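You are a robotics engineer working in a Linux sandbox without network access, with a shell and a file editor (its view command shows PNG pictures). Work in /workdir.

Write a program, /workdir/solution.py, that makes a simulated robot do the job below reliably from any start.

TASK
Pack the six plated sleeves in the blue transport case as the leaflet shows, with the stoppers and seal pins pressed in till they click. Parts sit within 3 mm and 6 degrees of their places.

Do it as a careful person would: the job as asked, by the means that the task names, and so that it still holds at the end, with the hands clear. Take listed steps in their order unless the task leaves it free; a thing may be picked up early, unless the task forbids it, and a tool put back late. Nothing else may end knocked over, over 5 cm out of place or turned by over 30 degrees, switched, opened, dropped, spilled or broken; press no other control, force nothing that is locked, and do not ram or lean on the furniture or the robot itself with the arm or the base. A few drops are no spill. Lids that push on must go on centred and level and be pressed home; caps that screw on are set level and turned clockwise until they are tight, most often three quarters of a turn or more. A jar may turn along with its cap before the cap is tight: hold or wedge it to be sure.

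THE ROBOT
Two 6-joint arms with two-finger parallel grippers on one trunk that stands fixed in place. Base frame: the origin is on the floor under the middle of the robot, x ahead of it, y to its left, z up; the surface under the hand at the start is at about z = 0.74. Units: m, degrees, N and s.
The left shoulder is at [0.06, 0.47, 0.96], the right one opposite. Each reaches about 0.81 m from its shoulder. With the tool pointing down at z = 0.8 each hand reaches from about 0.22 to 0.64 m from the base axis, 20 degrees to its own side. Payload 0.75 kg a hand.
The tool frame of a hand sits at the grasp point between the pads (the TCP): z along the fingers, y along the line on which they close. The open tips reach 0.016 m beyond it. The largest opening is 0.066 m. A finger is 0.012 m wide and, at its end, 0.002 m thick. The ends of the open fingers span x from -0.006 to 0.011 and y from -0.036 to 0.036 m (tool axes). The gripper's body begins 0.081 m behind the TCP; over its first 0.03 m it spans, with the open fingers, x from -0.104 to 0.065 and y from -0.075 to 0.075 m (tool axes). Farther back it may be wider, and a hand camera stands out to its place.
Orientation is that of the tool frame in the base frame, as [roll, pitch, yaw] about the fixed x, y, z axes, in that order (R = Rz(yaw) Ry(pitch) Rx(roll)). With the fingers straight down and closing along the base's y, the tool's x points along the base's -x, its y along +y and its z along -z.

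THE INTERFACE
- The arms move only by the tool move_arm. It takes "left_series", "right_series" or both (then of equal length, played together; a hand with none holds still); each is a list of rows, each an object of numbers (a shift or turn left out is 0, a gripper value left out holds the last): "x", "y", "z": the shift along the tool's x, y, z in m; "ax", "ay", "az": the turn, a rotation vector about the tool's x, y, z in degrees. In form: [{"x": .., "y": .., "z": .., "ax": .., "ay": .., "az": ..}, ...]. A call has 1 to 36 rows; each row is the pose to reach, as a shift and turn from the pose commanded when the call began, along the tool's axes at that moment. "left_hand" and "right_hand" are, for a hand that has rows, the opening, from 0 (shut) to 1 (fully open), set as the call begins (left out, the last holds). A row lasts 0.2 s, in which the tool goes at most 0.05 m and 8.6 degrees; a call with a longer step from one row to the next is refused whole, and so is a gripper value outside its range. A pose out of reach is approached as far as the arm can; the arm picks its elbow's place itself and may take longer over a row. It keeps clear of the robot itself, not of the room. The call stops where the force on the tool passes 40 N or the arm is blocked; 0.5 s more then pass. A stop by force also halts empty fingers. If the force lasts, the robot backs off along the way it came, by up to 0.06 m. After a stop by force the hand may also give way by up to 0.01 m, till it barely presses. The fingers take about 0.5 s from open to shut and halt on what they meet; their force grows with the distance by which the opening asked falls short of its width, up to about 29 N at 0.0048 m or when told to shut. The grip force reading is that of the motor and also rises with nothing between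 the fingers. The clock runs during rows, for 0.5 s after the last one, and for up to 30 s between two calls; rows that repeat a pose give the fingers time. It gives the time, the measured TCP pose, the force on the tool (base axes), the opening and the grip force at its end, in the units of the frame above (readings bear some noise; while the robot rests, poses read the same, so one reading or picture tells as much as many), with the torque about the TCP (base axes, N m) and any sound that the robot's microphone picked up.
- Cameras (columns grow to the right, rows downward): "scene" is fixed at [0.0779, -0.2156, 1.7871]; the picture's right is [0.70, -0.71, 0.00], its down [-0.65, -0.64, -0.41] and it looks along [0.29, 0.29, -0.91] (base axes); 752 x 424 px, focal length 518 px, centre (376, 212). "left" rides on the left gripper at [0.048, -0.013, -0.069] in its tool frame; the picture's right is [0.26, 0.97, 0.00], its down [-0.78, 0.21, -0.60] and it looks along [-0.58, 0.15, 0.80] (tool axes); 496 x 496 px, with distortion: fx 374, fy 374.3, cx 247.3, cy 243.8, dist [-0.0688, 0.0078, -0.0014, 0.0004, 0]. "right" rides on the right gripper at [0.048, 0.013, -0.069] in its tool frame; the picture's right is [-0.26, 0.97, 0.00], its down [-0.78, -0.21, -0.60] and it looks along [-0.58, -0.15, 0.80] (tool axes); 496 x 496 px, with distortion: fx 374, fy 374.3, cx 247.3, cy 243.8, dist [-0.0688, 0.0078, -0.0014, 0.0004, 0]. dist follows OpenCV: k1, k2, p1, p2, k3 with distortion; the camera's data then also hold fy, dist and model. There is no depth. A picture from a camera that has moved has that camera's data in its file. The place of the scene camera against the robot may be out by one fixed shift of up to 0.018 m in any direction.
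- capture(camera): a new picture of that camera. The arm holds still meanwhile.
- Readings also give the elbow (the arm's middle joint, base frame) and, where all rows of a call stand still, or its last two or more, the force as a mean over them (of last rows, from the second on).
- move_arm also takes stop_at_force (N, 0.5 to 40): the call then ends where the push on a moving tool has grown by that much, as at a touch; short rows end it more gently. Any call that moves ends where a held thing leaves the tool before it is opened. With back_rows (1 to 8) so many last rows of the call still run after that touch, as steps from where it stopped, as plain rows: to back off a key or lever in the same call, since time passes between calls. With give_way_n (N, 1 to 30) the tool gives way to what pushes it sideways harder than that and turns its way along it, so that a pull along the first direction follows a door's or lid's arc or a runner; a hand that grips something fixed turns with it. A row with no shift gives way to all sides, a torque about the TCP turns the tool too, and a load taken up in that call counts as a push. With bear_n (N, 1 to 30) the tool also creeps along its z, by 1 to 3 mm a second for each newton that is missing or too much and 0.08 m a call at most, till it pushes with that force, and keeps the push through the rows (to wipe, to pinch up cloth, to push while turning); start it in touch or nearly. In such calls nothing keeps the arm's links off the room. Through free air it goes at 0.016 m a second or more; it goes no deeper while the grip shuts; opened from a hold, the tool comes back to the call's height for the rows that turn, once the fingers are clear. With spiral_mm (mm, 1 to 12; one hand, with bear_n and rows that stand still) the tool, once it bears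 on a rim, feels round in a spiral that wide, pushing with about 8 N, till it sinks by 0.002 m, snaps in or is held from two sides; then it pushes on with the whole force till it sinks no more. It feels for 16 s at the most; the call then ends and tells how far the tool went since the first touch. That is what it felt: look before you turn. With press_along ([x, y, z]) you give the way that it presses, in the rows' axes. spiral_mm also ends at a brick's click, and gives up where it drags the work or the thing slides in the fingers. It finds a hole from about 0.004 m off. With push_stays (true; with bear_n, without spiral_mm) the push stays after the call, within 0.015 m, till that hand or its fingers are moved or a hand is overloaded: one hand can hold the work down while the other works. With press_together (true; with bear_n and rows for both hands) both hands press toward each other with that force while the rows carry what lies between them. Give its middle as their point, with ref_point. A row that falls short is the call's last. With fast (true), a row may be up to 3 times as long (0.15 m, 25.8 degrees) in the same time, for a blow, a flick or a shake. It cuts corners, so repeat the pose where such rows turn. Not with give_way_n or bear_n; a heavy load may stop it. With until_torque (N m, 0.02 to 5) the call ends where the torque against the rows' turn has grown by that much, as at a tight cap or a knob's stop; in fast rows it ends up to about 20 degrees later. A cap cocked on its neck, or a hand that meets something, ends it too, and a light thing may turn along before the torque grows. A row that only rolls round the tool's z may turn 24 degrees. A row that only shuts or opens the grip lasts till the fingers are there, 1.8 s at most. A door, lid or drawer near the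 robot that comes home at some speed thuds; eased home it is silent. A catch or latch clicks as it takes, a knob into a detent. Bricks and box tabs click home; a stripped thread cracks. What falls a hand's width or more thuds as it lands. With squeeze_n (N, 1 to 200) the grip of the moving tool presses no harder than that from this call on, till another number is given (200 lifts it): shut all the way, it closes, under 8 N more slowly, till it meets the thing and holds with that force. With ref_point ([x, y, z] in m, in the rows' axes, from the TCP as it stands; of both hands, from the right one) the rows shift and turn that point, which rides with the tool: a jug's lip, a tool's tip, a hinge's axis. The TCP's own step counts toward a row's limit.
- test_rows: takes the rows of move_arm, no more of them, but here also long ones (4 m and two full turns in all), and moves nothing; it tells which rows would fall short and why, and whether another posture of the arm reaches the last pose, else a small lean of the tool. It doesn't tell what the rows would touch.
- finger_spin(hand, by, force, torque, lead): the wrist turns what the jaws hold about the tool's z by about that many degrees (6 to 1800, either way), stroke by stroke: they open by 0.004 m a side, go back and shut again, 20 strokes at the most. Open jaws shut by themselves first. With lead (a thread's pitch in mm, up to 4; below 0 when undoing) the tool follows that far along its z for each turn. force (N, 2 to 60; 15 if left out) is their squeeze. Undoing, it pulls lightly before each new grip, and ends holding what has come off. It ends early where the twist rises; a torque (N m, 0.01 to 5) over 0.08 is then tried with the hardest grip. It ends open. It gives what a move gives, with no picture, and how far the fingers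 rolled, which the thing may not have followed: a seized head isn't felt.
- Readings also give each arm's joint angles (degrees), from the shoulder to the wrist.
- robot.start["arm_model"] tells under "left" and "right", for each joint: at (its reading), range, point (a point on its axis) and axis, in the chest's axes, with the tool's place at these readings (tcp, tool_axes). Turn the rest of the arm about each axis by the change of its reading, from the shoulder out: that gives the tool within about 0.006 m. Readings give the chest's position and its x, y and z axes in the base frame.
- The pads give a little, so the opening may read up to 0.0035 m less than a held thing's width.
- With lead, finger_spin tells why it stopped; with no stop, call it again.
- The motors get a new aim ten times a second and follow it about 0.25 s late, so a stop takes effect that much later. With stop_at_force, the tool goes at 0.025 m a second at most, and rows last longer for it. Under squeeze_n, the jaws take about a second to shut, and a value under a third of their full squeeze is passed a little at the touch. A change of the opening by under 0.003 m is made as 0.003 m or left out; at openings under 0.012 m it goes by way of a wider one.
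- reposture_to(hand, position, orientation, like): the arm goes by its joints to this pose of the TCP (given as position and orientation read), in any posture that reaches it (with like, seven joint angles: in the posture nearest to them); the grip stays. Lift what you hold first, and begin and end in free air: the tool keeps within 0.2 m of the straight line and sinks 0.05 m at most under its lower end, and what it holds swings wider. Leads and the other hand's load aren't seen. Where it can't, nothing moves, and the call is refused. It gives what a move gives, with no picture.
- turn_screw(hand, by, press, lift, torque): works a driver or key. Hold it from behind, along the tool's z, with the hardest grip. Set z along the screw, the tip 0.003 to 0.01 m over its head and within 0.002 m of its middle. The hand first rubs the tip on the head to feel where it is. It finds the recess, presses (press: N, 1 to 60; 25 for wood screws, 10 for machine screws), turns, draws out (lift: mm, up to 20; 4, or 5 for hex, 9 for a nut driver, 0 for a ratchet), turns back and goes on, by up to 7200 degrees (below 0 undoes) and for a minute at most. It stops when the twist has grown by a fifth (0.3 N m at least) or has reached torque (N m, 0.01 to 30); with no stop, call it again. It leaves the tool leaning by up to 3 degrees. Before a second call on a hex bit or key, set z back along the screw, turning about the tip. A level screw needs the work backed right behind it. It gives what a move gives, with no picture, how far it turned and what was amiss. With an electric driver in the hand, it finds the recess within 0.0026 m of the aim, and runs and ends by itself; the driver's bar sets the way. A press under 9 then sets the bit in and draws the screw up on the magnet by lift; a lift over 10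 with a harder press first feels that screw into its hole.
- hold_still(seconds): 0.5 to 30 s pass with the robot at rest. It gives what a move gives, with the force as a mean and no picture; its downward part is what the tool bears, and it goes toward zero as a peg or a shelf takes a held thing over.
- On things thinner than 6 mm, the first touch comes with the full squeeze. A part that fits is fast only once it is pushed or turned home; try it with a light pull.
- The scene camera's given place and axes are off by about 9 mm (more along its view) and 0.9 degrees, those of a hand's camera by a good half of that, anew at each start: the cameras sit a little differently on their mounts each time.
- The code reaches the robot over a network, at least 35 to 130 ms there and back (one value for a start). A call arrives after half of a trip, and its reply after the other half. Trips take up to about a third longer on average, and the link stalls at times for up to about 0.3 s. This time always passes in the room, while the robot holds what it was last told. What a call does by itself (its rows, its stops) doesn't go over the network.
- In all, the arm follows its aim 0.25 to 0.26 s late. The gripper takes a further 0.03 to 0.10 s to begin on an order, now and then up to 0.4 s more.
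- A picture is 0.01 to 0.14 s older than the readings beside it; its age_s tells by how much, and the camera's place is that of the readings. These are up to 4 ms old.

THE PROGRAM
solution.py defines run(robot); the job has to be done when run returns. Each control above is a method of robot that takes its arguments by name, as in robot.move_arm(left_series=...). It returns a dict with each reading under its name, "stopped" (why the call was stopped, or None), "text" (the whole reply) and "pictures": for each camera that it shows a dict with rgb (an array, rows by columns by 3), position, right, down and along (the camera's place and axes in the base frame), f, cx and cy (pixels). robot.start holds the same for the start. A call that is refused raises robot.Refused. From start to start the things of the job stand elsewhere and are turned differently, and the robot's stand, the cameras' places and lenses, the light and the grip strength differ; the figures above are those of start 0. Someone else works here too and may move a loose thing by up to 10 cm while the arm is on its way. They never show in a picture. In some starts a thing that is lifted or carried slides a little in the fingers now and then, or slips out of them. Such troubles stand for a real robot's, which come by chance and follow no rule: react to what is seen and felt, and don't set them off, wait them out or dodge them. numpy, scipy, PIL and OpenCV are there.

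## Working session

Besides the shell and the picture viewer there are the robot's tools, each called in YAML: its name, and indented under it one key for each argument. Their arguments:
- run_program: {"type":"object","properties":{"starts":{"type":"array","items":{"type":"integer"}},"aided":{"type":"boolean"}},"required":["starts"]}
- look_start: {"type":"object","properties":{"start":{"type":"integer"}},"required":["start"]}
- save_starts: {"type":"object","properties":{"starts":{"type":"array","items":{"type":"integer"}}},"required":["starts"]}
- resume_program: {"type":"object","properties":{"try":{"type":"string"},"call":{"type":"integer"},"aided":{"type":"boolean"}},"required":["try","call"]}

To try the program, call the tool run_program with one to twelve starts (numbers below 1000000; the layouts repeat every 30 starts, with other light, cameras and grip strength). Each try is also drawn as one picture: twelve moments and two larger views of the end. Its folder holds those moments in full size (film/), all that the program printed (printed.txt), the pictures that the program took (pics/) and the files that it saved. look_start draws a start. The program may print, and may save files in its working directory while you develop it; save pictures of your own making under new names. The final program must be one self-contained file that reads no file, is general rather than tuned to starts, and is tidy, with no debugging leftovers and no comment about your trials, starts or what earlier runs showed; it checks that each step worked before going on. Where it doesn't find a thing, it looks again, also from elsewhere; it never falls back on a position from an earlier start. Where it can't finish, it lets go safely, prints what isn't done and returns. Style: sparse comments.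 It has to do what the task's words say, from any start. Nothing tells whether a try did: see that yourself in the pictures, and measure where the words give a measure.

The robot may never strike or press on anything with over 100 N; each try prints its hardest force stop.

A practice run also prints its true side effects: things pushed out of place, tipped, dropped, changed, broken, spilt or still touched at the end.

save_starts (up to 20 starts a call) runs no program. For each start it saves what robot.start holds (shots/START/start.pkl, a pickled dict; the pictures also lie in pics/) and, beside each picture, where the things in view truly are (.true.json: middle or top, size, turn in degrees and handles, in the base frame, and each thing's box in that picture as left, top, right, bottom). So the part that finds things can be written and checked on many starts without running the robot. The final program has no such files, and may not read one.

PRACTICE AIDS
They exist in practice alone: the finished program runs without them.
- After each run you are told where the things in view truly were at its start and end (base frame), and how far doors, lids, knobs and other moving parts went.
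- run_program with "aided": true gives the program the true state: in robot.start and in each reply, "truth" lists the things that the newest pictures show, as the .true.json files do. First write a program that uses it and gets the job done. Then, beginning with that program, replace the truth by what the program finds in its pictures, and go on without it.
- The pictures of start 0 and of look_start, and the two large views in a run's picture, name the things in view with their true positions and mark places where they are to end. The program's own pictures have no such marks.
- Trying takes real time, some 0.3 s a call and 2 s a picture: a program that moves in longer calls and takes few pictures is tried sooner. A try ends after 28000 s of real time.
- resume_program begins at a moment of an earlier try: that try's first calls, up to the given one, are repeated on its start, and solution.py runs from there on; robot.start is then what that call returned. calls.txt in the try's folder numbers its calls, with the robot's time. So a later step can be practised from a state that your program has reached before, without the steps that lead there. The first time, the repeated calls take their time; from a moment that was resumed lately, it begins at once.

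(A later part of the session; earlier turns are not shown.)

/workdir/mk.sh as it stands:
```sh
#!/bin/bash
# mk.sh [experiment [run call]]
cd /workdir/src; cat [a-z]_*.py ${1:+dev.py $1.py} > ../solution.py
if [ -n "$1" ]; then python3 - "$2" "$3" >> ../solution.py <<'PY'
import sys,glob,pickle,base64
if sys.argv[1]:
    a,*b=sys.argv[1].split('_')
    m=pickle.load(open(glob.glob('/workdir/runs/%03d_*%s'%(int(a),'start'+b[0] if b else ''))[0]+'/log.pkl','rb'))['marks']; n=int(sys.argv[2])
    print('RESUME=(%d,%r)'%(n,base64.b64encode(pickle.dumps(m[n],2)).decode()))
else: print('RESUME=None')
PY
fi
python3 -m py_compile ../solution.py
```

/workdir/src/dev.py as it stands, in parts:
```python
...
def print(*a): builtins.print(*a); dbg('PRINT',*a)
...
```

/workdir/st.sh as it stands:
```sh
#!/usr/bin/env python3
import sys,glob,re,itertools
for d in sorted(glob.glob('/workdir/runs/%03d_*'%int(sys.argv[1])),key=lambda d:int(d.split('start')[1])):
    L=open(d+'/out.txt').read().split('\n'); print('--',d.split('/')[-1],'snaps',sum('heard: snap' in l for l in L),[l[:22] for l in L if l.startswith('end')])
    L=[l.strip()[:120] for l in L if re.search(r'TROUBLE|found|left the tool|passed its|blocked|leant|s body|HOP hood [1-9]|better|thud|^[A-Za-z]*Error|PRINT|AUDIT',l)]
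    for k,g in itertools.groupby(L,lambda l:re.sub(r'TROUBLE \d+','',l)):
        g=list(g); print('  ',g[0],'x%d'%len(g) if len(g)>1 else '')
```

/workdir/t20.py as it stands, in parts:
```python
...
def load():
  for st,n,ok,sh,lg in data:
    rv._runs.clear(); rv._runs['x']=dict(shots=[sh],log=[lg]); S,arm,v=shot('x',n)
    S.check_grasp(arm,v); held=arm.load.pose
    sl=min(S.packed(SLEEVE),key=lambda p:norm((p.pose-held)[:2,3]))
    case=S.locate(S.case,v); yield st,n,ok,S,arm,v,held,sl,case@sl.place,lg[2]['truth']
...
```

```bash
cd /workdir && grep -vE 'settle|TRUE|lower|bring' runs/035_start58/out.txt | cut -c1-170 | head -70; python3 - <<'EOF'
import pickle
D=pickle.load(open('runs/035_start58/log.pkl','rb')); print([(s[0],s[2] is not None) for s in D['shots']])
EOF
```

```text
== call 567 t None real 0 sleeve
  workload 9.74270153049386 ['sleeve'] 1
== call 567 t None real 8 sleeve
   carry sleeve [ 0.36 -0.1   0.76] right cost 5.0 skew 0 to [ 0.43 -0.24] 0
   measure 570 sleeve 86 117 [-0.5 -0.1 -0.3 -0.1 -0.1  1.1] sd [0.2  0.13 0.43]
   measure 572 sleeve 84 144 [ 0.1  0.1 -0.9 -0.1 -0.1 -0.1] sd [0.11 0.09 0.34]
   gripped 0.0558 [ 0.2  0.4  1.3  0.1 -0.1 -0.1] q [52.28 44.34 77.53 -3.02 68.96  0.97]
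   in hand 584 sleeve [(81, 131), (110, 131), (103, 131)] [ 0.2  0.1 -0.7  1.5  1.7  0.5] w 0.0558
   carry sleeve [ 0.36 -0.1   0.78] right cost 4.5 skew 0 to [ 0.43 -0.24] 0
   in hand 587 sleeve [(112, 148), (122, 147), (118, 147)] [ 0.2 -0.  -0.2 -0.3  0.1  0.1] w 0.0558
   off [-0.  -1.4  0.1 -0.2  0.4 -1.7]
== call 595 t 1306.4 real 96 sleeve
   right [ 0.45 -0.26  0.76] goal None cost 12.2 skew 0 grasp [-4.5  0.  29. ] tilt 48
   measure 597 sleeve 99 118 [-1.  -1.5  0.4  0.1  0.1  0.1] sd [0.14 0.11 0.45]
   measure 599 sleeve 115 138 [-0.   0.1  0.3  0.1  0.1 -0.1] sd [0.11 0.09 0.32]
   gripped 0.0335 [-0.4 -1.  -0.1  0.2 -0.3  0.1] q [13.63 50.21 77.97 29.7  81.84 35.8 ]
   in hand 608 sleeve [(112, 145), (116, 147), (118, 147)] [ 0.1 -0.  -0.  -0.2  0.   0.2] w 0.0335
== call 608 t 1327.6 real 120 sleeve
   right [ 0.45 -0.26  0.79] goal None cost 12.0 skew 0 grasp [-4.5  0.  29. ] tilt 48
   in hand 611 sleeve [(116, 145), (118, 145), (118, 147)] [-0.   0.1  0.1 -0.   0.2  0.1] w 0.0335
   off [-0.6 -0.5  0.6 -0.1 -0.4  0.3]
== call 618 t 1348.3 real 150 sleeve
   right [ 0.47 -0.26  0.77] goal 0 cost 5.4 skew 0 grasp [-0.  0. 50.] tilt 15
   measure 620 sleeve 85 111 [ 0.8  0.1  0.2  0.   0.  -0. ] sd [0.38 0.17 0.31]
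   measure 622 sleeve 82 127 [-0.4  0.3  0.4  0.  -0.3 -0. ] sd [0.22 0.14 0.33]
   gripped 0.0341 [ 0.4  0.5 -0.1  0.   0.3 -0. ] q [ 28.    23.86 109.35  -2.38  32.59  -6.05]
   in hand 630 sleeve [(74, 117), (73, 116), (75, 117)] [-0.3 -0.  -0.2  0.3 -0.1 -0.1] w 0.0341
== call 630 t 1370.0 real 173 sleeve
   right [ 0.47 -0.26  0.8 ] goal 0 cost 5.4 skew 0 grasp [-0.  0. 50.] tilt 15
   in hand 632 sleeve [(71, 93), (72, 93), (70, 94)] [-0.1 -0.  -0.1  0.3  0.5 -0.1] w 0.0341
   measure 632 case 52 55 [-0.3 -0.2 -0.1  0.1 -0.   0. ] sd [0.28 0.26 0.47]
   off [ 0.3 -0.   0.9 -0.7 -0.1 -0. ]
   measure 645 case 53 59 [-0.1  0.2 -0.3  0.   0.   0.1] sd [0.28 0.25 0.42]
   measure 645 bore 40 54 [-0.6 -0.1  0.6  0.  -0.   0. ] sd [0.37 0.37 0.77]
   SEAT [  -0.2  -21.5    4.6    0.    -0.1 -120. ]
PRINT Giving up: 
PRINT Not done: 6 x stopper, 1 x hood, 2 x seal pin.
== call 650 t 1407.0 real 217 end
end real 217 cpu 18 ['VmHWM:\t  356452 kB\n']
[(570, True), (572, True), (584, True), (587, True), (597, True), (599, True), (608, True), (611, True), (620, True), (622, True), (630, True), (632, True), (645, True)]
```

```bash
cd /workdir && python3 rv.py 35 4 0.62 -572 -584 -587 -599 -611 -620 -632 -645 && echo ok
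```

```text
ok
```

View /workdir/v/a.png

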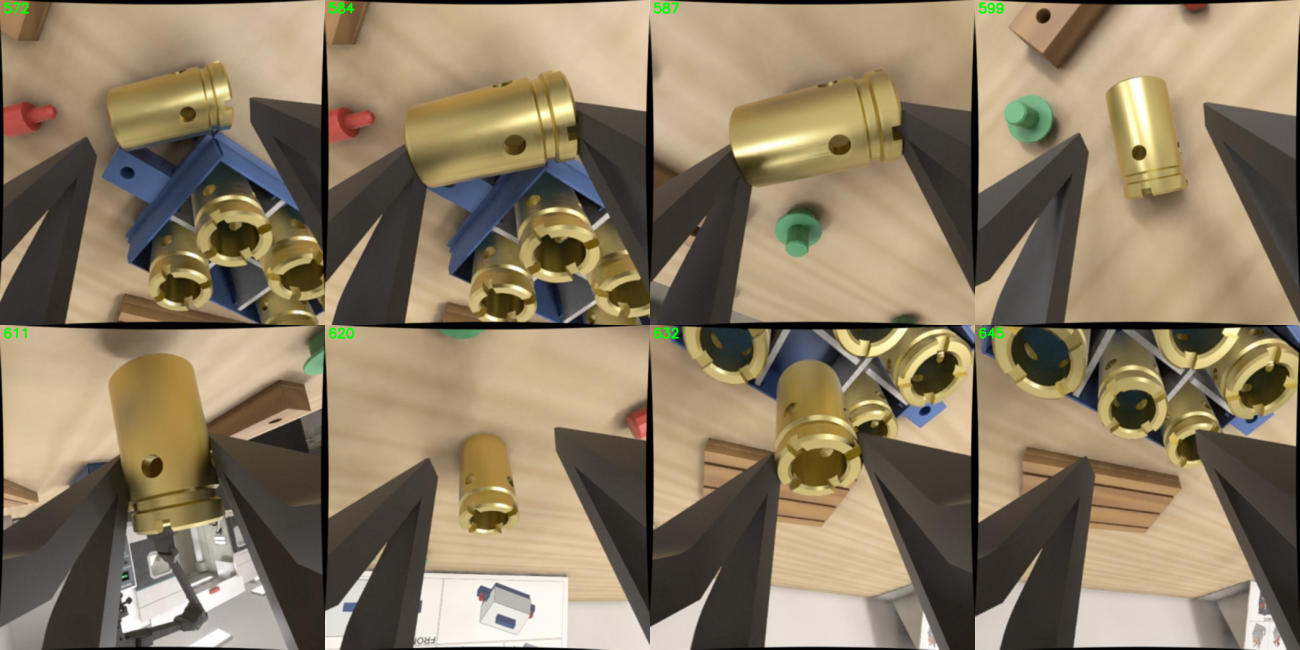

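```bash
cd /workdir && cp -r src old/src_035 && ./mk.sh e10 && echo built
```

```text
built
```

run_program:
  starts: [68,69,70,71,72,73,74,75]

```text
start 68: the program ran to its end; ended at 1757 s after 918 calls; force stops 0; side effects: none; picture: runs/036_start68/film.png
truly, at the start (base frame, m): transport case middle [0.462, -0.029, 0.76], turned 104.0 degrees; long divider middle [0.609, 0.227, 0.765], turned -82.0 degrees; short divider middle [0.54, 0.217, 0.765], turned -82.0 degrees; short divider middle [0.574, 0.222, 0.765], turned -82.0 degrees; plated sleeve middle [0.574, 0.006, 0.769], turned -73.0 degrees; plated sleeve middle [0.354, 0.391, 0.769], turned 157.0 degrees; plated sleeve middle [0.436, 0.147, 0.769], turned -84.0 degrees; plated sleeve middle [0.412, 0.31, 0.769], turned -164.0 degrees; plated sleeve middle [0.423, 0.241, 0.769], turned -96.0 degrees; plated sleeve middle [0.295, 0.276, 0.769], turned -64.0 degrees; clear hood middle [0.568, -0.297, 0.784], turned -94.0 degrees; green stopper middle [0.4, -0.185, 0.753], turned -101.0 degrees; green stopper middle [0.597, -0.091, 0.753], turned -2.0 degrees; green stopper middle [0.352, -0.11, 0.753], turned -9.0 degrees; green stopper middle [0.293, -0.079, 0.753], turned -28.0 degrees; green stopper middle [0.347, -0.31, 0.753], turned -22.0 degrees
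truly, at the end (base frame, m): transport case middle [0.398, 0.06, 0.76], turned 136.0 degrees; long divider middle [0.398, 0.06, 0.761], turned -44.0 degrees; short divider middle [0.382, 0.076, 0.761], turned 46.0 degrees; plated sleeve middle [0.382, 0.043, 0.773], turned 85.0 degrees; plated sleeve middle [0.414, 0.078, 0.773], turned 170.0 degrees; plated sleeve middle [0.349, 0.077, 0.773], turned -115.0 degrees; plated sleeve middle [0.38, 0.107, 0.773], turned -105.0 degrees; clear hood middle [0.397, 0.06, 0.804], turned -44.0 degrees; green stopper middle [0.349, 0.077, 0.805], turned 6.0 degrees; green stopper middle [0.38, 0.107, 0.805], turned 55.0 degrees; seal pin middle [0.328, 0.127, 0.766], turned 32.0 degrees; green sensor middle [0.46, 0.648, 0.771], turned -90.0 degrees; knurled brass nut middle [0.37, 0.68, 0.746], turned -90.0 degrees; screw rack middle [0.46, 0.71, 0.754], turned -90.0 degrees; pusher star middle [0.365, 0.783, 0.747], turned -75.0 degrees; cross-handled hex key middle [0.57, 0.73, 0.798], turned -90.0 degrees
The case is packed and sealed.

start 69: the program ran to its end; ended at 1570 s after 838 calls; force stops 0; side effects: none; picture: runs/036_start69/film.png
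truly, at the start (base frame, m): transport case middle [0.461, 0.087, 0.76], turned -92.0 degrees; long divider middle [0.624, 0.329, 0.765], turned -90.0 degrees; short divider middle [0.554, 0.329, 0.765], turned -90.0 degrees; short divider middle [0.589, 0.329, 0.765], turned -90.0 degrees; plated sleeve middle [0.633, 0.199, 0.769], turned -69.0 degrees; plated sleeve middle [0.323, 0.464, 0.769], turned -126.0 degrees; plated sleeve middle [0.411, 0.459, 0.769], turned 162.0 degrees; plated sleeve middle [0.308, 0.347, 0.769], turned -58.0 degrees; plated sleeve middle [0.329, 0.275, 0.769], turned -99.0 degrees; plated sleeve middle [0.386, 0.387, 0.769], turned 157.0 degrees; clear hood middle [0.692, -0.255, 0.784], turned -47.0 degrees; green stopper middle [0.414, 0.297, 0.753], turned 4.0 degrees; green stopper middle [0.627, 0.088, 0.753], turned 93.0 degrees; green stopper middle [0.333, 0.167, 0.753], turned 30.0 degrees; green stopper middle [0.568, 0.134, 0.753], turned 12.0 degrees; green stopper middle [0.29, -0.072, 0.753], turned -18.0 degrees
truly, at the end (base frame, m): transport case middle [0.465, 0.086, 0.76], turned -91.0 degrees; long divider middle [0.465, 0.086, 0.761], turned -91.0 degrees; short divider middle [0.466, 0.108, 0.761], turned -1.0 degrees; short divider middle [0.465, 0.063, 0.761], turned -1.0 degrees; plated sleeve middle [0.487, 0.041, 0.773], turned -64.0 degrees; plated sleeve middle [0.487, 0.085, 0.773], turned -116.0 degrees; plated sleeve middle [0.443, 0.087, 0.773], turned 121.0 degrees; plated sleeve middle [0.442, 0.041, 0.773], turned -37.0 degrees; plated sleeve middle [0.489, 0.131, 0.773], turned -75.0 degrees; plated sleeve middle [0.443, 0.131, 0.773], turned 138.0 degrees; clear hood middle [0.466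, 0.086, 0.804], turned 89.0 degrees; green stopper middle [0.443, 0.087, 0.805], turned -18.0 degrees; green stopper middle [0.487, 0.085, 0.805], turned 56.0 degrees; green stopper middle [0.443, 0.131, 0.805], turned 41.0 degrees; green stopper middle [0.442, 0.041, 0.805], turned 19.0 degrees; green stopper middle [0.489, 0.131, 0.805], turned 38.0 degrees
The case is packed and sealed.

start 70: the program ran to its end; ended at 2005 s after 1006 calls; force stops 0; side effects: none; picture: runs/036_start70/film.png
truly, at the start (base frame, m): transport case middle [0.556, 0.083, 0.76], turned -90.0 degrees; long divider middle [0.691, 0.306, 0.765], turned -96.0 degrees; short divider middle [0.621, 0.313, 0.765], turned -96.0 degrees; short divider middle [0.656, 0.309, 0.765], turned -96.0 degrees; plated sleeve middle [0.344, 0.147, 0.769], turned -167.0 degrees; plated sleeve middle [0.402, -0.027, 0.769], turned 71.0 degrees; plated sleeve middle [0.479, 0.297, 0.769], turned -104.0 degrees; plated sleeve middle [0.464, 0.168, 0.769], turned 105.0 degrees; plated sleeve middle [0.54, 0.521, 0.769], turned 11.0 degrees; plated sleeve middle [0.528, 0.357, 0.769], turned -99.0 degrees; clear hood middle [0.675, -0.123, 0.784], turned 90.0 degrees; green stopper middle [0.47, -0.115, 0.753], turned 167.0 degrees; green stopper middle [0.416, -0.085, 0.753], turned 1.0 degrees; green stopper middle [0.563, -0.132, 0.753], turned 91.0 degrees; green stopper middle [0.486, -0.24, 0.753], turned 150.0 degrees; green stopper middle [0.379, -0.151, 0.753], turned -76.0 degrees
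truly, at the end (base frame, m): transport case middle [0.561, 0.08, 0.76], turned -89.0 degrees; long divider middle [0.561, 0.08, 0.761], turned -89.0 degrees; short divider middle [0.561, 0.102, 0.761], turned 1.0 degrees; short divider middle [0.561, 0.057, 0.761], turned 2.0 degrees; plated sleeve middle [0.583, 0.081, 0.773], turned 119.0 degrees; plated sleeve middle [0.583, 0.125, 0.773], turned 93.0 degrees; plated sleeve middle [0.585, 0.035, 0.773], turned 151.0 degrees; plated sleeve middle [0.538, 0.123, 0.773], turned 101.0 degrees; plated sleeve middle [0.538, 0.079, 0.773], turned -64.0 degrees; plated sleeve middle [0.54, 0.035, 0.773], turned -161.0 degrees; clear hood middle [0.562, 0.079, 0.804], turned -89.0 degrees; green stopper middle [0.585, 0.035, 0.805], turned -175.0 degrees; green stopper middle [0.538, 0.079, 0.805], turned 19.0 degrees; green stopper middle [0.54, 0.035, 0.805], turned 71.0 degrees; green stopper middle [0.538, 0.123, 0.805], turned -163.0 degrees; green stopper middle [0.583, 0.081, 0.805], turned -30.0 degrees
The case is packed and sealed.

start 71: the program ran to its end; ended at 1676 s after 856 calls; force stops 0; side effects: none; picture: runs/036_start71/film.png
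truly, at the start (base frame, m): transport case middle [0.458, -0.016, 0.76], turned -95.0 degrees; long divider middle [0.606, 0.255, 0.765], turned -98.0 degrees; short divider middle [0.537, 0.266, 0.765], turned -98.0 degrees; short divider middle [0.572, 0.261, 0.765], turned -98.0 degrees; plated sleeve middle [0.456, 0.325, 0.769], turned -43.0 degrees; plated sleeve middle [0.36, 0.095, 0.769], turned 162.0 degrees; plated sleeve middle [0.726, 0.264, 0.769], turned 46.0 degrees; plated sleeve middle [0.422, 0.232, 0.769], turned -102.0 degrees; plated sleeve middle [0.462, 0.138, 0.769], turned 171.0 degrees; plated sleeve middle [0.297, 0.071, 0.769], turned -151.0 degrees; clear hood middle [0.601, -0.315, 0.784], turned -91.0 degrees; green stopper middle [0.604, 0.002, 0.753], turned 172.0 degrees; green stopper middle [0.505, -0.328, 0.753], turned 19.0 degrees; green stopper middle [0.348, -0.16, 0.753], turned -74.0 degrees; green stopper middle [0.41, -0.211, 0.753], turned -58.0 degrees; green stopper middle [0.579, 0.127, 0.753], turned -41.0 degrees
truly, at the end (base frame, m): transport case middle [0.435, 0.019, 0.76], turned -75.0 degrees; long divider middle [0.436, 0.019, 0.761], turned -75.0 degrees; short divider middle [0.43, 0.04, 0.761], turned 15.0 degrees; short divider middle [0.441, -0.003, 0.761], turned 14.0 degrees; plated sleeve middle [0.446, 0.067, 0.773], turned -41.0 degrees; plated sleeve middle [0.457, 0.025, 0.773], turned -178.0 degrees; plated sleeve middle [0.469, -0.02, 0.773], turned -38.0 degrees; plated sleeve middle [0.401, 0.057, 0.773], turned -128.0 degrees; plated sleeve middle [0.414, 0.011, 0.773], turned 152.0 degrees; plated sleeve middle [0.426, -0.031, 0.773], turned -151.0 degrees; clear hood middle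 [0.436, 0.019, 0.804], turned -76.0 degrees; green stopper middle [0.446, 0.067, 0.805], turned -136.0 degrees; green stopper middle [0.426, -0.031, 0.805], turned 48.0 degrees; green stopper middle [0.469, -0.02, 0.805], turned -126.0 degrees; green stopper middle [0.414, 0.011, 0.805], turned -80.0 degrees; green stopper middle [0.457, 0.025, 0.805], turned -56.0 degrees
The case is packed and sealed.

start 72: the program ran to its end; ended at 1812 s after 967 calls; force stops 0; side effects: none; picture: runs/036_start72/film.png
truly, at the start (base frame, m): transport case middle [0.5, 0.13, 0.76], turned -90.0 degrees; long divider middle [0.583, 0.408, 0.765], turned -97.0 degrees; short divider middle [0.513, 0.417, 0.765], turned -97.0 degrees; short divider middle [0.548, 0.412, 0.765], turned -97.0 degrees; plated sleeve middle [0.356, 0.306, 0.769], turned -178.0 degrees; plated sleeve middle [0.742, 0.372, 0.769], turned -179.0 degrees; plated sleeve middle [0.352, 0.231, 0.769], turned 66.0 degrees; plated sleeve middle [0.343, 0.553, 0.769], turned -149.0 degrees; plated sleeve middle [0.411, -0.055, 0.769], turned 77.0 degrees; plated sleeve middle [0.585, 0.255, 0.769], turned 97.0 degrees; clear hood middle [0.554, -0.141, 0.784], turned -101.0 degrees; green stopper middle [0.616, 0.107, 0.753], turned -81.0 degrees; green stopper middle [0.431, -0.153, 0.753], turned -167.0 degrees; green stopper middle [0.334, -0.089, 0.753], turned 109.0 degrees; green stopper middle [0.301, 0.053, 0.753], turned -79.0 degrees; green stopper middle [0.367, -0.174, 0.753], turned -52.0 degrees
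truly, at the end (base frame, m): transport case middle [0.48, 0.138, 0.76], turned -73.0 degrees; long divider middle [0.48, 0.138, 0.761], turned 107.0 degrees; short divider middle [0.486, 0.117, 0.761], turned -163.0 degrees; short divider middle [0.474, 0.16, 0.761], turned -163.0 degrees; plated sleeve middle [0.445, 0.175, 0.773], turned 176.0 degrees; plated sleeve middle [0.502, 0.145, 0.773], turned 93.0 degrees; plated sleeve middle [0.458, 0.133, 0.773], turned 65.0 degrees; plated sleeve middle [0.489, 0.189, 0.773], turned 173.0 degrees; plated sleeve middle [0.515, 0.103, 0.773], turned 125.0 degrees; plated sleeve middle [0.471, 0.09, 0.773], turned 70.0 degrees; clear hood middle [0.48, 0.139, 0.804], turned -73.0 degrees; green stopper middle [0.515, 0.103, 0.805], turned -68.0 degrees; green stopper middle [0.458, 0.133, 0.805], turned -116.0 degrees; green stopper middle [0.471, 0.09, 0.805], turned 127.0 degrees; green stopper middle [0.445, 0.175, 0.805], turned -77.0 degrees; green stopper middle [0.502, 0.145, 0.805], turned -19.0 degrees
Giving up: there is no way to pack the seal pin
Not done: 1 x seal pin.

start 73: the program ran to its end; ended at 1931 s after 964 calls; force stops 0; side effects: none; picture: runs/036_start73/film.png
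truly, at the start (base frame, m): transport case middle [0.531, 0.008, 0.76], turned -169.0 degrees; long divider middle [0.586, 0.297, 0.765], turned -89.0 degrees; short divider middle [0.516, 0.296, 0.765], turned -89.0 degrees; short divider middle [0.551, 0.296, 0.765], turned -89.0 degrees; plated sleeve middle [0.318, 0.184, 0.769], turned 45.0 degrees; plated sleeve middle [0.29, 0.005, 0.769], turned 175.0 degrees; plated sleeve middle [0.679, 0.285, 0.769], turned 80.0 degrees; plated sleeve middle [0.369, -0.071, 0.769], turned 121.0 degrees; plated sleeve middle [0.437, 0.352, 0.769], turned -96.0 degrees; plated sleeve middle [0.442, 0.196, 0.769], turned 102.0 degrees; clear hood middle [0.534, -0.199, 0.784], turned -50.0 degrees; green stopper middle [0.302, -0.087, 0.753], turned 17.0 degrees; green stopper middle [0.314, -0.178, 0.753], turned -2.0 degrees; green stopper middle [0.576, -0.394, 0.753], turned -155.0 degrees; green stopper middle [0.266, -0.178, 0.753], turned -179.0 degrees; green stopper middle [0.415, -0.378, 0.753], turned 156.0 degrees
truly, at the end (base frame, m): transport case middle [0.427, 0.078, 0.76], turned 106.0 degrees; long divider middle [0.427, 0.077, 0.761], turned -74.0 degrees; short divider middle [0.421, 0.099, 0.761], turned 16.0 degrees; short divider middle [0.433, 0.056, 0.761], turned 16.0 degrees; plated sleeve middle [0.392, 0.114, 0.773], turned 46.0 degrees; plated sleeve middle [0.405, 0.072, 0.773], turned -170.0 degrees; plated sleeve middle [0.46, 0.041, 0.773], turned -178.0 degrees; plated sleeve middle [0.417, 0.027, 0.773], turned -138.0 degrees; plated sleeve middle [0.436, 0.127, 0.773], turned 114.0 degrees; clear hood middle [0.427, 0.078, 0.804], turned 106.0 degrees; green stopper middle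 [0.46, 0.041, 0.805], turned 68.0 degrees; green stopper middle [0.405, 0.072, 0.805], turned -101.0 degrees; green stopper middle [0.417, 0.027, 0.805], turned -135.0 degrees; green stopper middle [0.447, 0.084, 0.805], turned 64.0 degrees; green stopper middle [0.392, 0.114, 0.805], turned 95.0 degrees; green stopper middle [0.436, 0.127, 0.805], turned -175.0 degrees
The case is packed and sealed.

start 74: the program ran to its end; ended at 1779 s after 978 calls; force stops 0; side effects: none; picture: runs/036_start74/film.png
truly, at the start (base frame, m): transport case middle [0.538, 0.028, 0.76], turned 22.0 degrees; long divider middle [0.603, 0.249, 0.765], turned -94.0 degrees; short divider middle [0.534, 0.254, 0.765], turned -94.0 degrees; short divider middle [0.568, 0.251, 0.765], turned -94.0 degrees; plated sleeve middle [0.319, 0.418, 0.769], turned -117.0 degrees; plated sleeve middle [0.378, 0.261, 0.769], turned 54.0 degrees; plated sleeve middle [0.289, 0.233, 0.769], turned -121.0 degrees; plated sleeve middle [0.413, 0.375, 0.769], turned 112.0 degrees; plated sleeve middle [0.294, 0.337, 0.769], turned 87.0 degrees; plated sleeve middle [0.603, 0.411, 0.769], turned -16.0 degrees; clear hood middle [0.555, -0.289, 0.784], turned 85.0 degrees; green stopper middle [0.5, -0.118, 0.753], turned -39.0 degrees; green stopper middle [0.569, -0.129, 0.753], turned 153.0 degrees; green stopper middle [0.376, -0.372, 0.753], turned 26.0 degrees; green stopper middle [0.355, -0.308, 0.753], turned 131.0 degrees; green stopper middle [0.376, -0.061, 0.753], turned 128.0 degrees
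truly, at the end (base frame, m): transport case middle [0.418, 0.099, 0.76], turned -60.0 degrees; long divider middle [0.418, 0.098, 0.761], turned -59.0 degrees; short divider middle [0.406, 0.118, 0.761], turned 31.0 degrees; short divider middle [0.43, 0.079, 0.761], turned 30.0 degrees; plated sleeve middle [0.415, 0.148, 0.773], turned -114.0 degrees; plated sleeve middle [0.398, 0.086, 0.773], turned 43.0 degrees; plated sleeve middle [0.437, 0.109, 0.773], turned -94.0 degrees; plated sleeve middle [0.461, 0.071, 0.773], turned 111.0 degrees; plated sleeve middle [0.375, 0.125, 0.773], turned 71.0 degrees; plated sleeve middle [0.421, 0.049, 0.773], turned -54.0 degrees; clear hood middle [0.418, 0.098, 0.804], turned -59.0 degrees; green stopper middle [0.421, 0.049, 0.805], turned -13.0 degrees; green stopper middle [0.398, 0.086, 0.805], turned -146.0 degrees; green stopper middle [0.415, 0.148, 0.805], turned -46.0 degrees; green stopper middle [0.437, 0.109, 0.805], turned 39.0 degrees; green stopper middle [0.461, 0.071, 0.805], turned 143.0 degrees
The case is packed and sealed.

start 75: the program ran to its end; ended at 1747 s after 960 calls; force stops 0; side effects: none; picture: runs/036_start75/film.png
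truly, at the start (base frame, m): transport case middle [0.527, 0.06, 0.76], turned 155.0 degrees; long divider middle [0.535, 0.319, 0.765], turned -87.0 degrees; short divider middle [0.465, 0.316, 0.765], turned -87.0 degrees; short divider middle [0.5, 0.318, 0.765], turned -87.0 degrees; plated sleeve middle [0.284, 0.177, 0.769], turned 70.0 degrees; plated sleeve middle [0.307, -0.078, 0.769], turned 46.0 degrees; plated sleeve middle [0.38, 0.234, 0.769], turned 173.0 degrees; plated sleeve middle [0.3, 0.431, 0.769], turned 166.0 degrees; plated sleeve middle [0.351, 0.116, 0.769], turned 100.0 degrees; plated sleeve middle [0.375, 0.37, 0.769], turned 176.0 degrees; clear hood middle [0.556, -0.307, 0.784], turned 18.0 degrees; green stopper middle [0.366, -0.323, 0.753], turned -59.0 degrees; green stopper middle [0.378, -0.173, 0.753], turned -136.0 degrees; green stopper middle [0.485, -0.108, 0.753], turned -89.0 degrees; green stopper middle [0.48, -0.189, 0.753], turned -44.0 degrees; green stopper middle [0.372, -0.08, 0.753], turned 123.0 degrees
truly, at the end (base frame, m): transport case middle [0.444, 0.097, 0.76], turned 106.0 degrees; long divider middle [0.444, 0.097, 0.761], turned -74.0 degrees; short divider middle [0.438, 0.119, 0.761], turned 16.0 degrees; short divider middle [0.45, 0.075, 0.761], turned 16.0 degrees; plated sleeve middle [0.423, 0.09, 0.773], turned 62.0 degrees; plated sleeve middle [0.478, 0.06, 0.773], turned 99.0 degrees; plated sleeve middle [0.455, 0.147, 0.773], turned -174.0 degrees; plated sleeve middle [0.465, 0.103, 0.773], turned 116.0 degrees; plated sleeve middle [0.435, 0.048, 0.773], turned 89.0 degrees; plated sleeve middle [0.41, 0.134, 0.773], turned 149.0 degrees; clear hood middle [0.445, 0.097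, 0.804], turned 106.0 degrees; green stopper middle [0.455, 0.147, 0.805], turned 34.0 degrees; green stopper middle [0.41, 0.134, 0.805], turned 124.0 degrees; green stopper middle [0.435, 0.048, 0.805], turned -100.0 degrees; green stopper middle [0.423, 0.09, 0.805], turned 60.0 degrees; green stopper middle [0.478, 0.06, 0.805], turned 136.0 degrees
The case is packed and sealed.
```

```bash
cd /workdir && ./st.sh 36
```

```text
-- 036_start68 snaps 8 ['end real 2029 cpu 53 [']
   better [0.4  0.06] 135.0 [] 9.505582830781764 
   AUDIT [np.float64(0.5), np.float64(0.1), np.float64(0.9), np.float64(3.5), np.float64(2.3), np.float64(1.4)] 
   AUDIT [np.float64(0.5), np.float64(0.3), np.float64(0.9), np.float64(0.1), np.float64(1.4), np.float64(1.4)] 
   PRINT The case is packed and sealed. 
-- 036_start69 snaps 8 ['end real 1786 cpu 43 [']
   AUDIT [np.float64(0.5), np.float64(0.6), np.float64(1.4), np.float64(1.0), np.float64(2.5), np.float64(0.4)] 
   AUDIT [np.float64(0.5), np.float64(0.6), np.float64(0.2), np.float64(1.0), np.float64(0.9), np.float64(0.4)] 
   PRINT The case is packed and sealed. 
-- 036_start70 snaps 8 ['end real 2290 cpu 71 [']
   better rack 0.036 180 18 5.368242829321186 0 
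   better [0.56 0.08] 90.07922533132607 ['seal pin'] 19.114665466949422 
   TROUBLE 178 the long divider does not slide in 
   AUDIT [np.float64(1.9), np.float64(2.3), np.float64(0.2), np.float64(1.3), np.float64(1.0), np.float64(0.3)] 
   AUDIT [np.float64(1.1), np.float64(0.4), np.float64(0.2), np.float64(1.3), np.float64(1.3), np.float64(0.3)] 
   TROUBLE 818 the seal pin sits askew in the hand 
   AUDIT [np.float64(1.1), np.float64(0.4), np.float64(0.2), np.float64(1.3), np.float64(1.9), np.float64(0.3)] 
   AUDIT [np.float64(1.1), np.float64(0.4), np.float64(0.2), np.float64(1.3), np.float64(0.8), np.float64(0.3)] 
   PRINT The case is packed and sealed. 
-- 036_start71 snaps 8 ['end real 1890 cpu 59 [']
   better [0.43 0.02] 105.00000000000001 [] 11.88273452649 
   TROUBLE 449 lost sight of the stopper 
   AUDIT [np.float64(1.0), np.float64(3.1), np.float64(1.0), np.float64(1.8), np.float64(1.1), np.float64(0.3)] 
   AUDIT [np.float64(1.0), np.float64(0.3), np.float64(1.0), np.float64(0.7), np.float64(1.1), np.float64(0.3)] 
   PRINT The case is packed and sealed. 
-- 036_start72 snaps 7 ['end real 2089 cpu 76 [']
   better [0.48 0.14] 105.00000000000001 ['seal pin', 'seal pin'] 17.967374747808854 
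   AUDIT [np.float64(0.6), np.float64(2.0), np.float64(1.4), np.float64(2.1), np.float64(0.4), np.float64(1.5)] 
   AUDIT [np.float64(0.6), np.float64(0.6), np.float64(0.9), np.float64(2.3), np.float64(0.4), np.float64(0.8)] 
   AUDIT [np.float64(0.6), np.float64(0.6), np.float64(0.9), np.float64(1.0), np.float64(0.4), np.float64(0.8)] 
   [call 839] stopped in row 9 (right hand): the held thing left the tool; the commanded pose is now the measured one [] 
   TROUBLE 839 the hood slipped from the hand 
   TROUBLE 959 there is no way to pack the seal pin x11
   PRINT Giving up: there is no way to pack the seal pin 
   PRINT Not done: 1 x seal pin. 
-- 036_start73 snaps 8 ['end real 2221 cpu 57 [']
   better [0.42 0.08] 105.00000000000001 [] 7.072586464954613 
   TROUBLE 280 lost sight of the sleeve 
   AUDIT [np.float64(1.6), np.float64(0.8), np.float64(0.9), np.float64(0.6), np.float64(1.3), np.float64(1.0)] 
   AUDIT [np.float64(0.2), np.float64(0.8), np.float64(0.9), np.float64(0.6), np.float64(1.3), np.float64(1.0)] 
   [call 777] stopped in row 4 (right hand): the held thing left the tool; the commanded pose is now the measured one [] 
   TROUBLE 777 the hood slipped from the hand 
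   PRINT The case is packed and sealed. 
-- 036_start74 snaps 8 ['end real 2113 cpu 52 [']
   better [0.42 0.1 ] 119.99999999999999 [] 8.568848681479501 
   [call 395] stopped in row 7 (left hand): the held thing left the tool; the commanded pose is now the measured one [] 
   TROUBLE 395 the sleeve slipped from the hand 
   AUDIT [np.float64(1.0), np.float64(1.3), np.float64(1.4), np.float64(1.9), np.float64(1.5), np.float64(0.5)] 
   AUDIT [np.float64(0.7), np.float64(1.3), np.float64(0.7), np.float64(0.5), np.float64(0.8), np.float64(0.6)] 
   PRINT The case is packed and sealed. 
-- 036_start75 snaps 8 ['end real 2084 cpu 57 [']
   better [0.43 0.1 ] 105.00000000000001 [] 6.71231542590739 
   AUDIT [np.float64(1.0), np.float64(0.8), np.float64(1.7), np.float64(1.6), np.float64(0.4), np.float64(1.0)] 
   AUDIT [np.float64(1.0), np.float64(0.8), np.float64(1.0), np.float64(0.2), np.float64(0.4), np.float64(1.0)] 
   PRINT The case is packed and sealed. 
```

```bash
cd /workdir && F='settle|TRUE|lower|bring|measure'; (head -3 runs/036_start72/out.txt | cut -c1-900; grep -vE "$F" runs/036_start72/out.txt | sed -n '4,16p' ; echo ...; grep -vE "$F" runs/036_start72/out.txt | sed -n '/== call 8[0-9][0-9]/,$p' | head -48; echo; echo 73;  grep -vE "$F" runs/036_start73/out.txt | sed -n '/== call 7[5-9][0-9]/,/HOP hood/p' ) | cut -c1-900
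```

```text
   dividers [[(63, 169), (133, 181), (117, 180)], [(143, 155), (186, 200), (133, 181)]]
left off [-1.32 -0.06 -0.5   1.94 -0.89 -0.42] mount [ 49.55 -13.58 -67.43] [-31.15 -24.59  72.16] n 15
right off [-1.92 -0.62  0.49  4.36  2.28 -0.76] mount [ 48.36  14.92 -68.47] [-25.84 -34.44 101.05] n 14
case(501 127 760 y89)  leaflet(761 114 872 y-5)  hood(551 -145 784 y78)  rack(552 409 750 y82)  pin block(350 129 750 y89)  sleeve(408 -58 768 y7)  sleeve(587 251 769 y3)  sleeve(353 230 769 y-3)  sleeve(349 552 769 y5)  sleeve(358 305 769 y-9)  sleeve(746 366 769 y4)  stopper(408 90 753 y-3)  stopper(427 -156 753 y-5)  stopper(300 53 753 y-7)  stopper(331 -91 753 y-3)  stopper(363 -176 753 y2)  stopper(617 102 753 y2)  seal pin(609 193 749 y-167)  seal pin(642 35 749 y98)  long divider(587 404 766 y-98)  short divider(517 414 766 y-98)  short divider(552 409 766 y-98)
== call 122 t 368.7 real 375 long divider
  rack effort 0.5291271715767731
  workload 17.517158171082876 ['seal pin', 'seal pin'] 1
  better [0.48 0.14] 105.00000000000001 ['seal pin', 'seal pin'] 17.967374747808854
   carry seal pin [0.61 0.19 0.75] left cost 8.3 skew 0 to [ 0.35 -0.04] 8
   gripped 0.0163 [-0.3 -0.4 -0.8 -0.1  0.  -0.1] q [-34.23  64.09  43.86  24.49  68.19 -82.3 ]
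   in hand 138 seal pin [(33, 40), (33, 40), (33, 40)] [-0.3  0.  -0.2 -0.  -0.5 -0. ] w 0.0163
   carry seal pin [0.61 0.19 0.77] left cost 4.5 skew 0 to [ 0.35 -0.04] 8
   in hand 141 seal pin [(34, 39), (34, 39), (35, 40)] [ 0.   0.  -0.   0.  -0.2 -0. ] w 0.0163
   off [-1.3 -0.6 -1.4  0.3  0.2 -0.3]
   carry case [0.5  0.13 0.76] left cost 3.7 skew 0 to [0.48 0.14] 0
   gripped 0.0024 [-0.4 -0.4 -0.1 -0.  -0.1 -0.3] q [-38.17  44.26  75.41  -6.67  58.24  53.64]
...
== call 824 t 1527.2 real 1725 hood
   right [ 0.55 -0.15  0.78] goal None cost 10.1 skew 0 grasp [ 0.   0.  70.4] tilt 20
   gripped 0.0156 [ 0.3  0.3 -1.2  0.1  0.2 -0.1] q [ 30.49  46.8   64.57  13.82  53.91 -57.44]
== call 839 t 1561.7 real 1757 hood
TROUBLE 839 the hood slipped from the hand
   sought hood [ 0.55 -0.14  0.81] -> [(array([ 0.55, -0.15,  0.78]), np.float64(0.08627335314512906))]
== call 850 t 1593.8 real 1789 hood
   right [ 0.55 -0.15  0.78] goal None cost 10.1 skew 0 grasp [ 0.   0.  70.4] tilt 20
   gripped 0.0156 [1.1 0.8 0.3 0.2 0.  0.2] q [ 30.38  46.85  65.02  14.37  53.38 -58.32]
   in hand 864 hood [(73, 106), (80, 105), (84, 105)] [ 0.7 -0.1 -0.9 -0.  -0.  -0. ] w 0.0156
== call 864 t 1625.8 real 1822 hood
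   right [ 0.55 -0.14  0.81] goal None cost 9.6 skew 0 grasp [ 0.   0.  70.4] tilt 20
   in hand 866 hood [(46, 84), (59, 84), (61, 84)] [ 0.7 -0.1 -1.5 -0.   0.   0. ] w 0.0156
   off [ 0.8 -0.6  2.5 -0.1 -0.1  0.3]
== call 871 t 1639.8 real 1840 hood
   left [ 0.43 -0.06  0.78] goal 0 cost 5.5 skew 0 grasp [ 0. -0. 71.] tilt 30
   gripped 0.0156 [ 0.3 -0.1 -0.8 -0.1  0.4  0.3] q [-49.29  51.26  58.77 -21.46  45.8   40.78]
   in hand 888 hood [(54, 72), (62, 74), (60, 74)] [ 0.3  0.1 -0.8  0.  -0.   0. ] w 0.0156
== call 888 t 1678.0 real 1882 hood
   left [ 0.43 -0.06  0.81] goal 0 cost 4.7 skew 0 grasp [ 0. -0. 71.] tilt 30
   in hand 890 hood [(55, 73), (59, 75), (60, 75)] [ 0.3  0.1 -0.7  0.  -0.   0. ] w 0.0156
   off [ 0.5 -0.2 -0.4 -0.  -0.1  0.1]
   HOP hood 0 -0.5
   SEAT [-1.1 -0.3 19.4 -0.1 -0.  -0.1]
== call 919 t 1717.2 real 1949 seal pin
  workload 8.038410470502914 ['seal pin'] 1
== call 919 t 1717.2 real 1949 seal pin
   left [ 0.35 -0.02  0.75] goal 1 cost 7.5 skew 0 grasp [ 1.3  0.  24. ] tilt 60
   gripped 0.0167 [-0.1  0.1  1.2  0.1 -0.1 -0. ] q [ -53.04   42.94   90.55  -34.98   24.21 -125.74]
   in hand 933 seal pin [(66, 67), (67, 68), (65, 68)] [ 0.  -0.   0.1  0.   0.  -0.1] w 0.0167
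== call 933 t 1743.2 real 1977 seal pin
   left [ 0.35 -0.02  0.78] goal 1 cost 6.2 skew 0 grasp [ 1.3  0.  24. ] tilt 60
   in hand 936 seal pin [(50, 68), (59, 68), (60, 67)] [ 0.2 -0.1  1.3  0.  -0.1  0.2] w 0.0167
   off [ 0.  -3.6 -3.2 -0.4  0.4 -0.5]
   in hand 940 seal pin [(58, 67), (60, 68), (60, 67)] [-0.  0.  0. -0.  0.  0.] w 0.0167
   off [-1.  -0.5 -0.2 -0.5  0.6  0.1]
   HOP seal pin 0 10.4
   [call 954] None ['heard: snap']
    press 19 [ -0.34   0.27 -10.5 ] F [-2.3 -2.  21.4] 1
   SEAT [ 96.9  -0.2   8.7  -0.    0.  129.6]
== call 959 t 1782.2 real 2054 seal pin
== call 959 t 1782.2 real 2054 seal pin
TROUBLE 959 there is no way to pack the seal pin
== call 961 t 1786.9 real 2058 seal pin
  workload 8.163516683141957 ['seal pin'] 1
== call 961 t 1786.9 real 2059 seal pin
== call 961 t 1786.9 real 2059 seal pin
TROUBLE 961 there is no way to pack the seal pin

73
== call 751 t 1451.8 real 1611 hood
   right [ 0.53 -0.2   0.78] goal 0 cost 8.4 skew 0 grasp [ 0.   0.  71.8] tilt 45
   gripped 0.0153 [-0.5  0.3  0.9 -0.   0.1  0.2] q [ 47.35  50.93  67.2  -47.75  72.3  -59.92]
   in hand 776 hood [(123, 123), (124, 124), (124, 124)] [-0.4  0.1 -0.2  0.  -0.  -0. ] w 0.0153
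== call 776 t 1521.6 real 1671 hood
   right [ 0.52 -0.2   0.81] goal 0 cost 7.5 skew 0 grasp [ 0.   0.  71.8] tilt 45
== call 777 t 1523.6 real 1673 hood
TROUBLE 777 the hood slipped from the hand
   sought hood [ 0.52 -0.2   0.86] -> [(array([ 0.52, -0.2 ,  0.78]), np.float64(0.07792311448706758))]
== call 787 t 1553.8 real 1702 hood
   right [ 0.52 -0.2   0.78] goal 0 cost 8.4 skew 0 grasp [ 0.   0.  71.8] tilt 45
   gripped 0.0153 [-0.2  0.  -1.2  0.  -0.7  0.1] q [ 47.46  51.42  65.45 -46.06  74.35 -59.54]
   in hand 806 hood [(142, 144), (142, 144), (142, 144)] [ 0.2  0.1  0.1  0.  -0.   0. ] w 0.0153
== call 806 t 1606.2 real 1755 hood
   right [ 0.52 -0.2   0.81] goal 0 cost 7.5 skew 0 grasp [ 0.   0.  71.8] tilt 45
   in hand 810 hood [(130, 131), (129, 130), (128, 129)] [ 0.1  0.  -0.   0.  -0.   0. ] w 0.0153
   off [ 3.3  0.2 -3.5  0.2 -0.6  0. ]
   in hand 814 hood [(133, 133), (132, 132), (131, 132)] [ 0.1  0.  -0.   0.  -0.   0. ] w 0.0153
   off [-0.7  0.6 -0.9  0.1  0.4 -0. ]
   HOP hood 0 1.4
```

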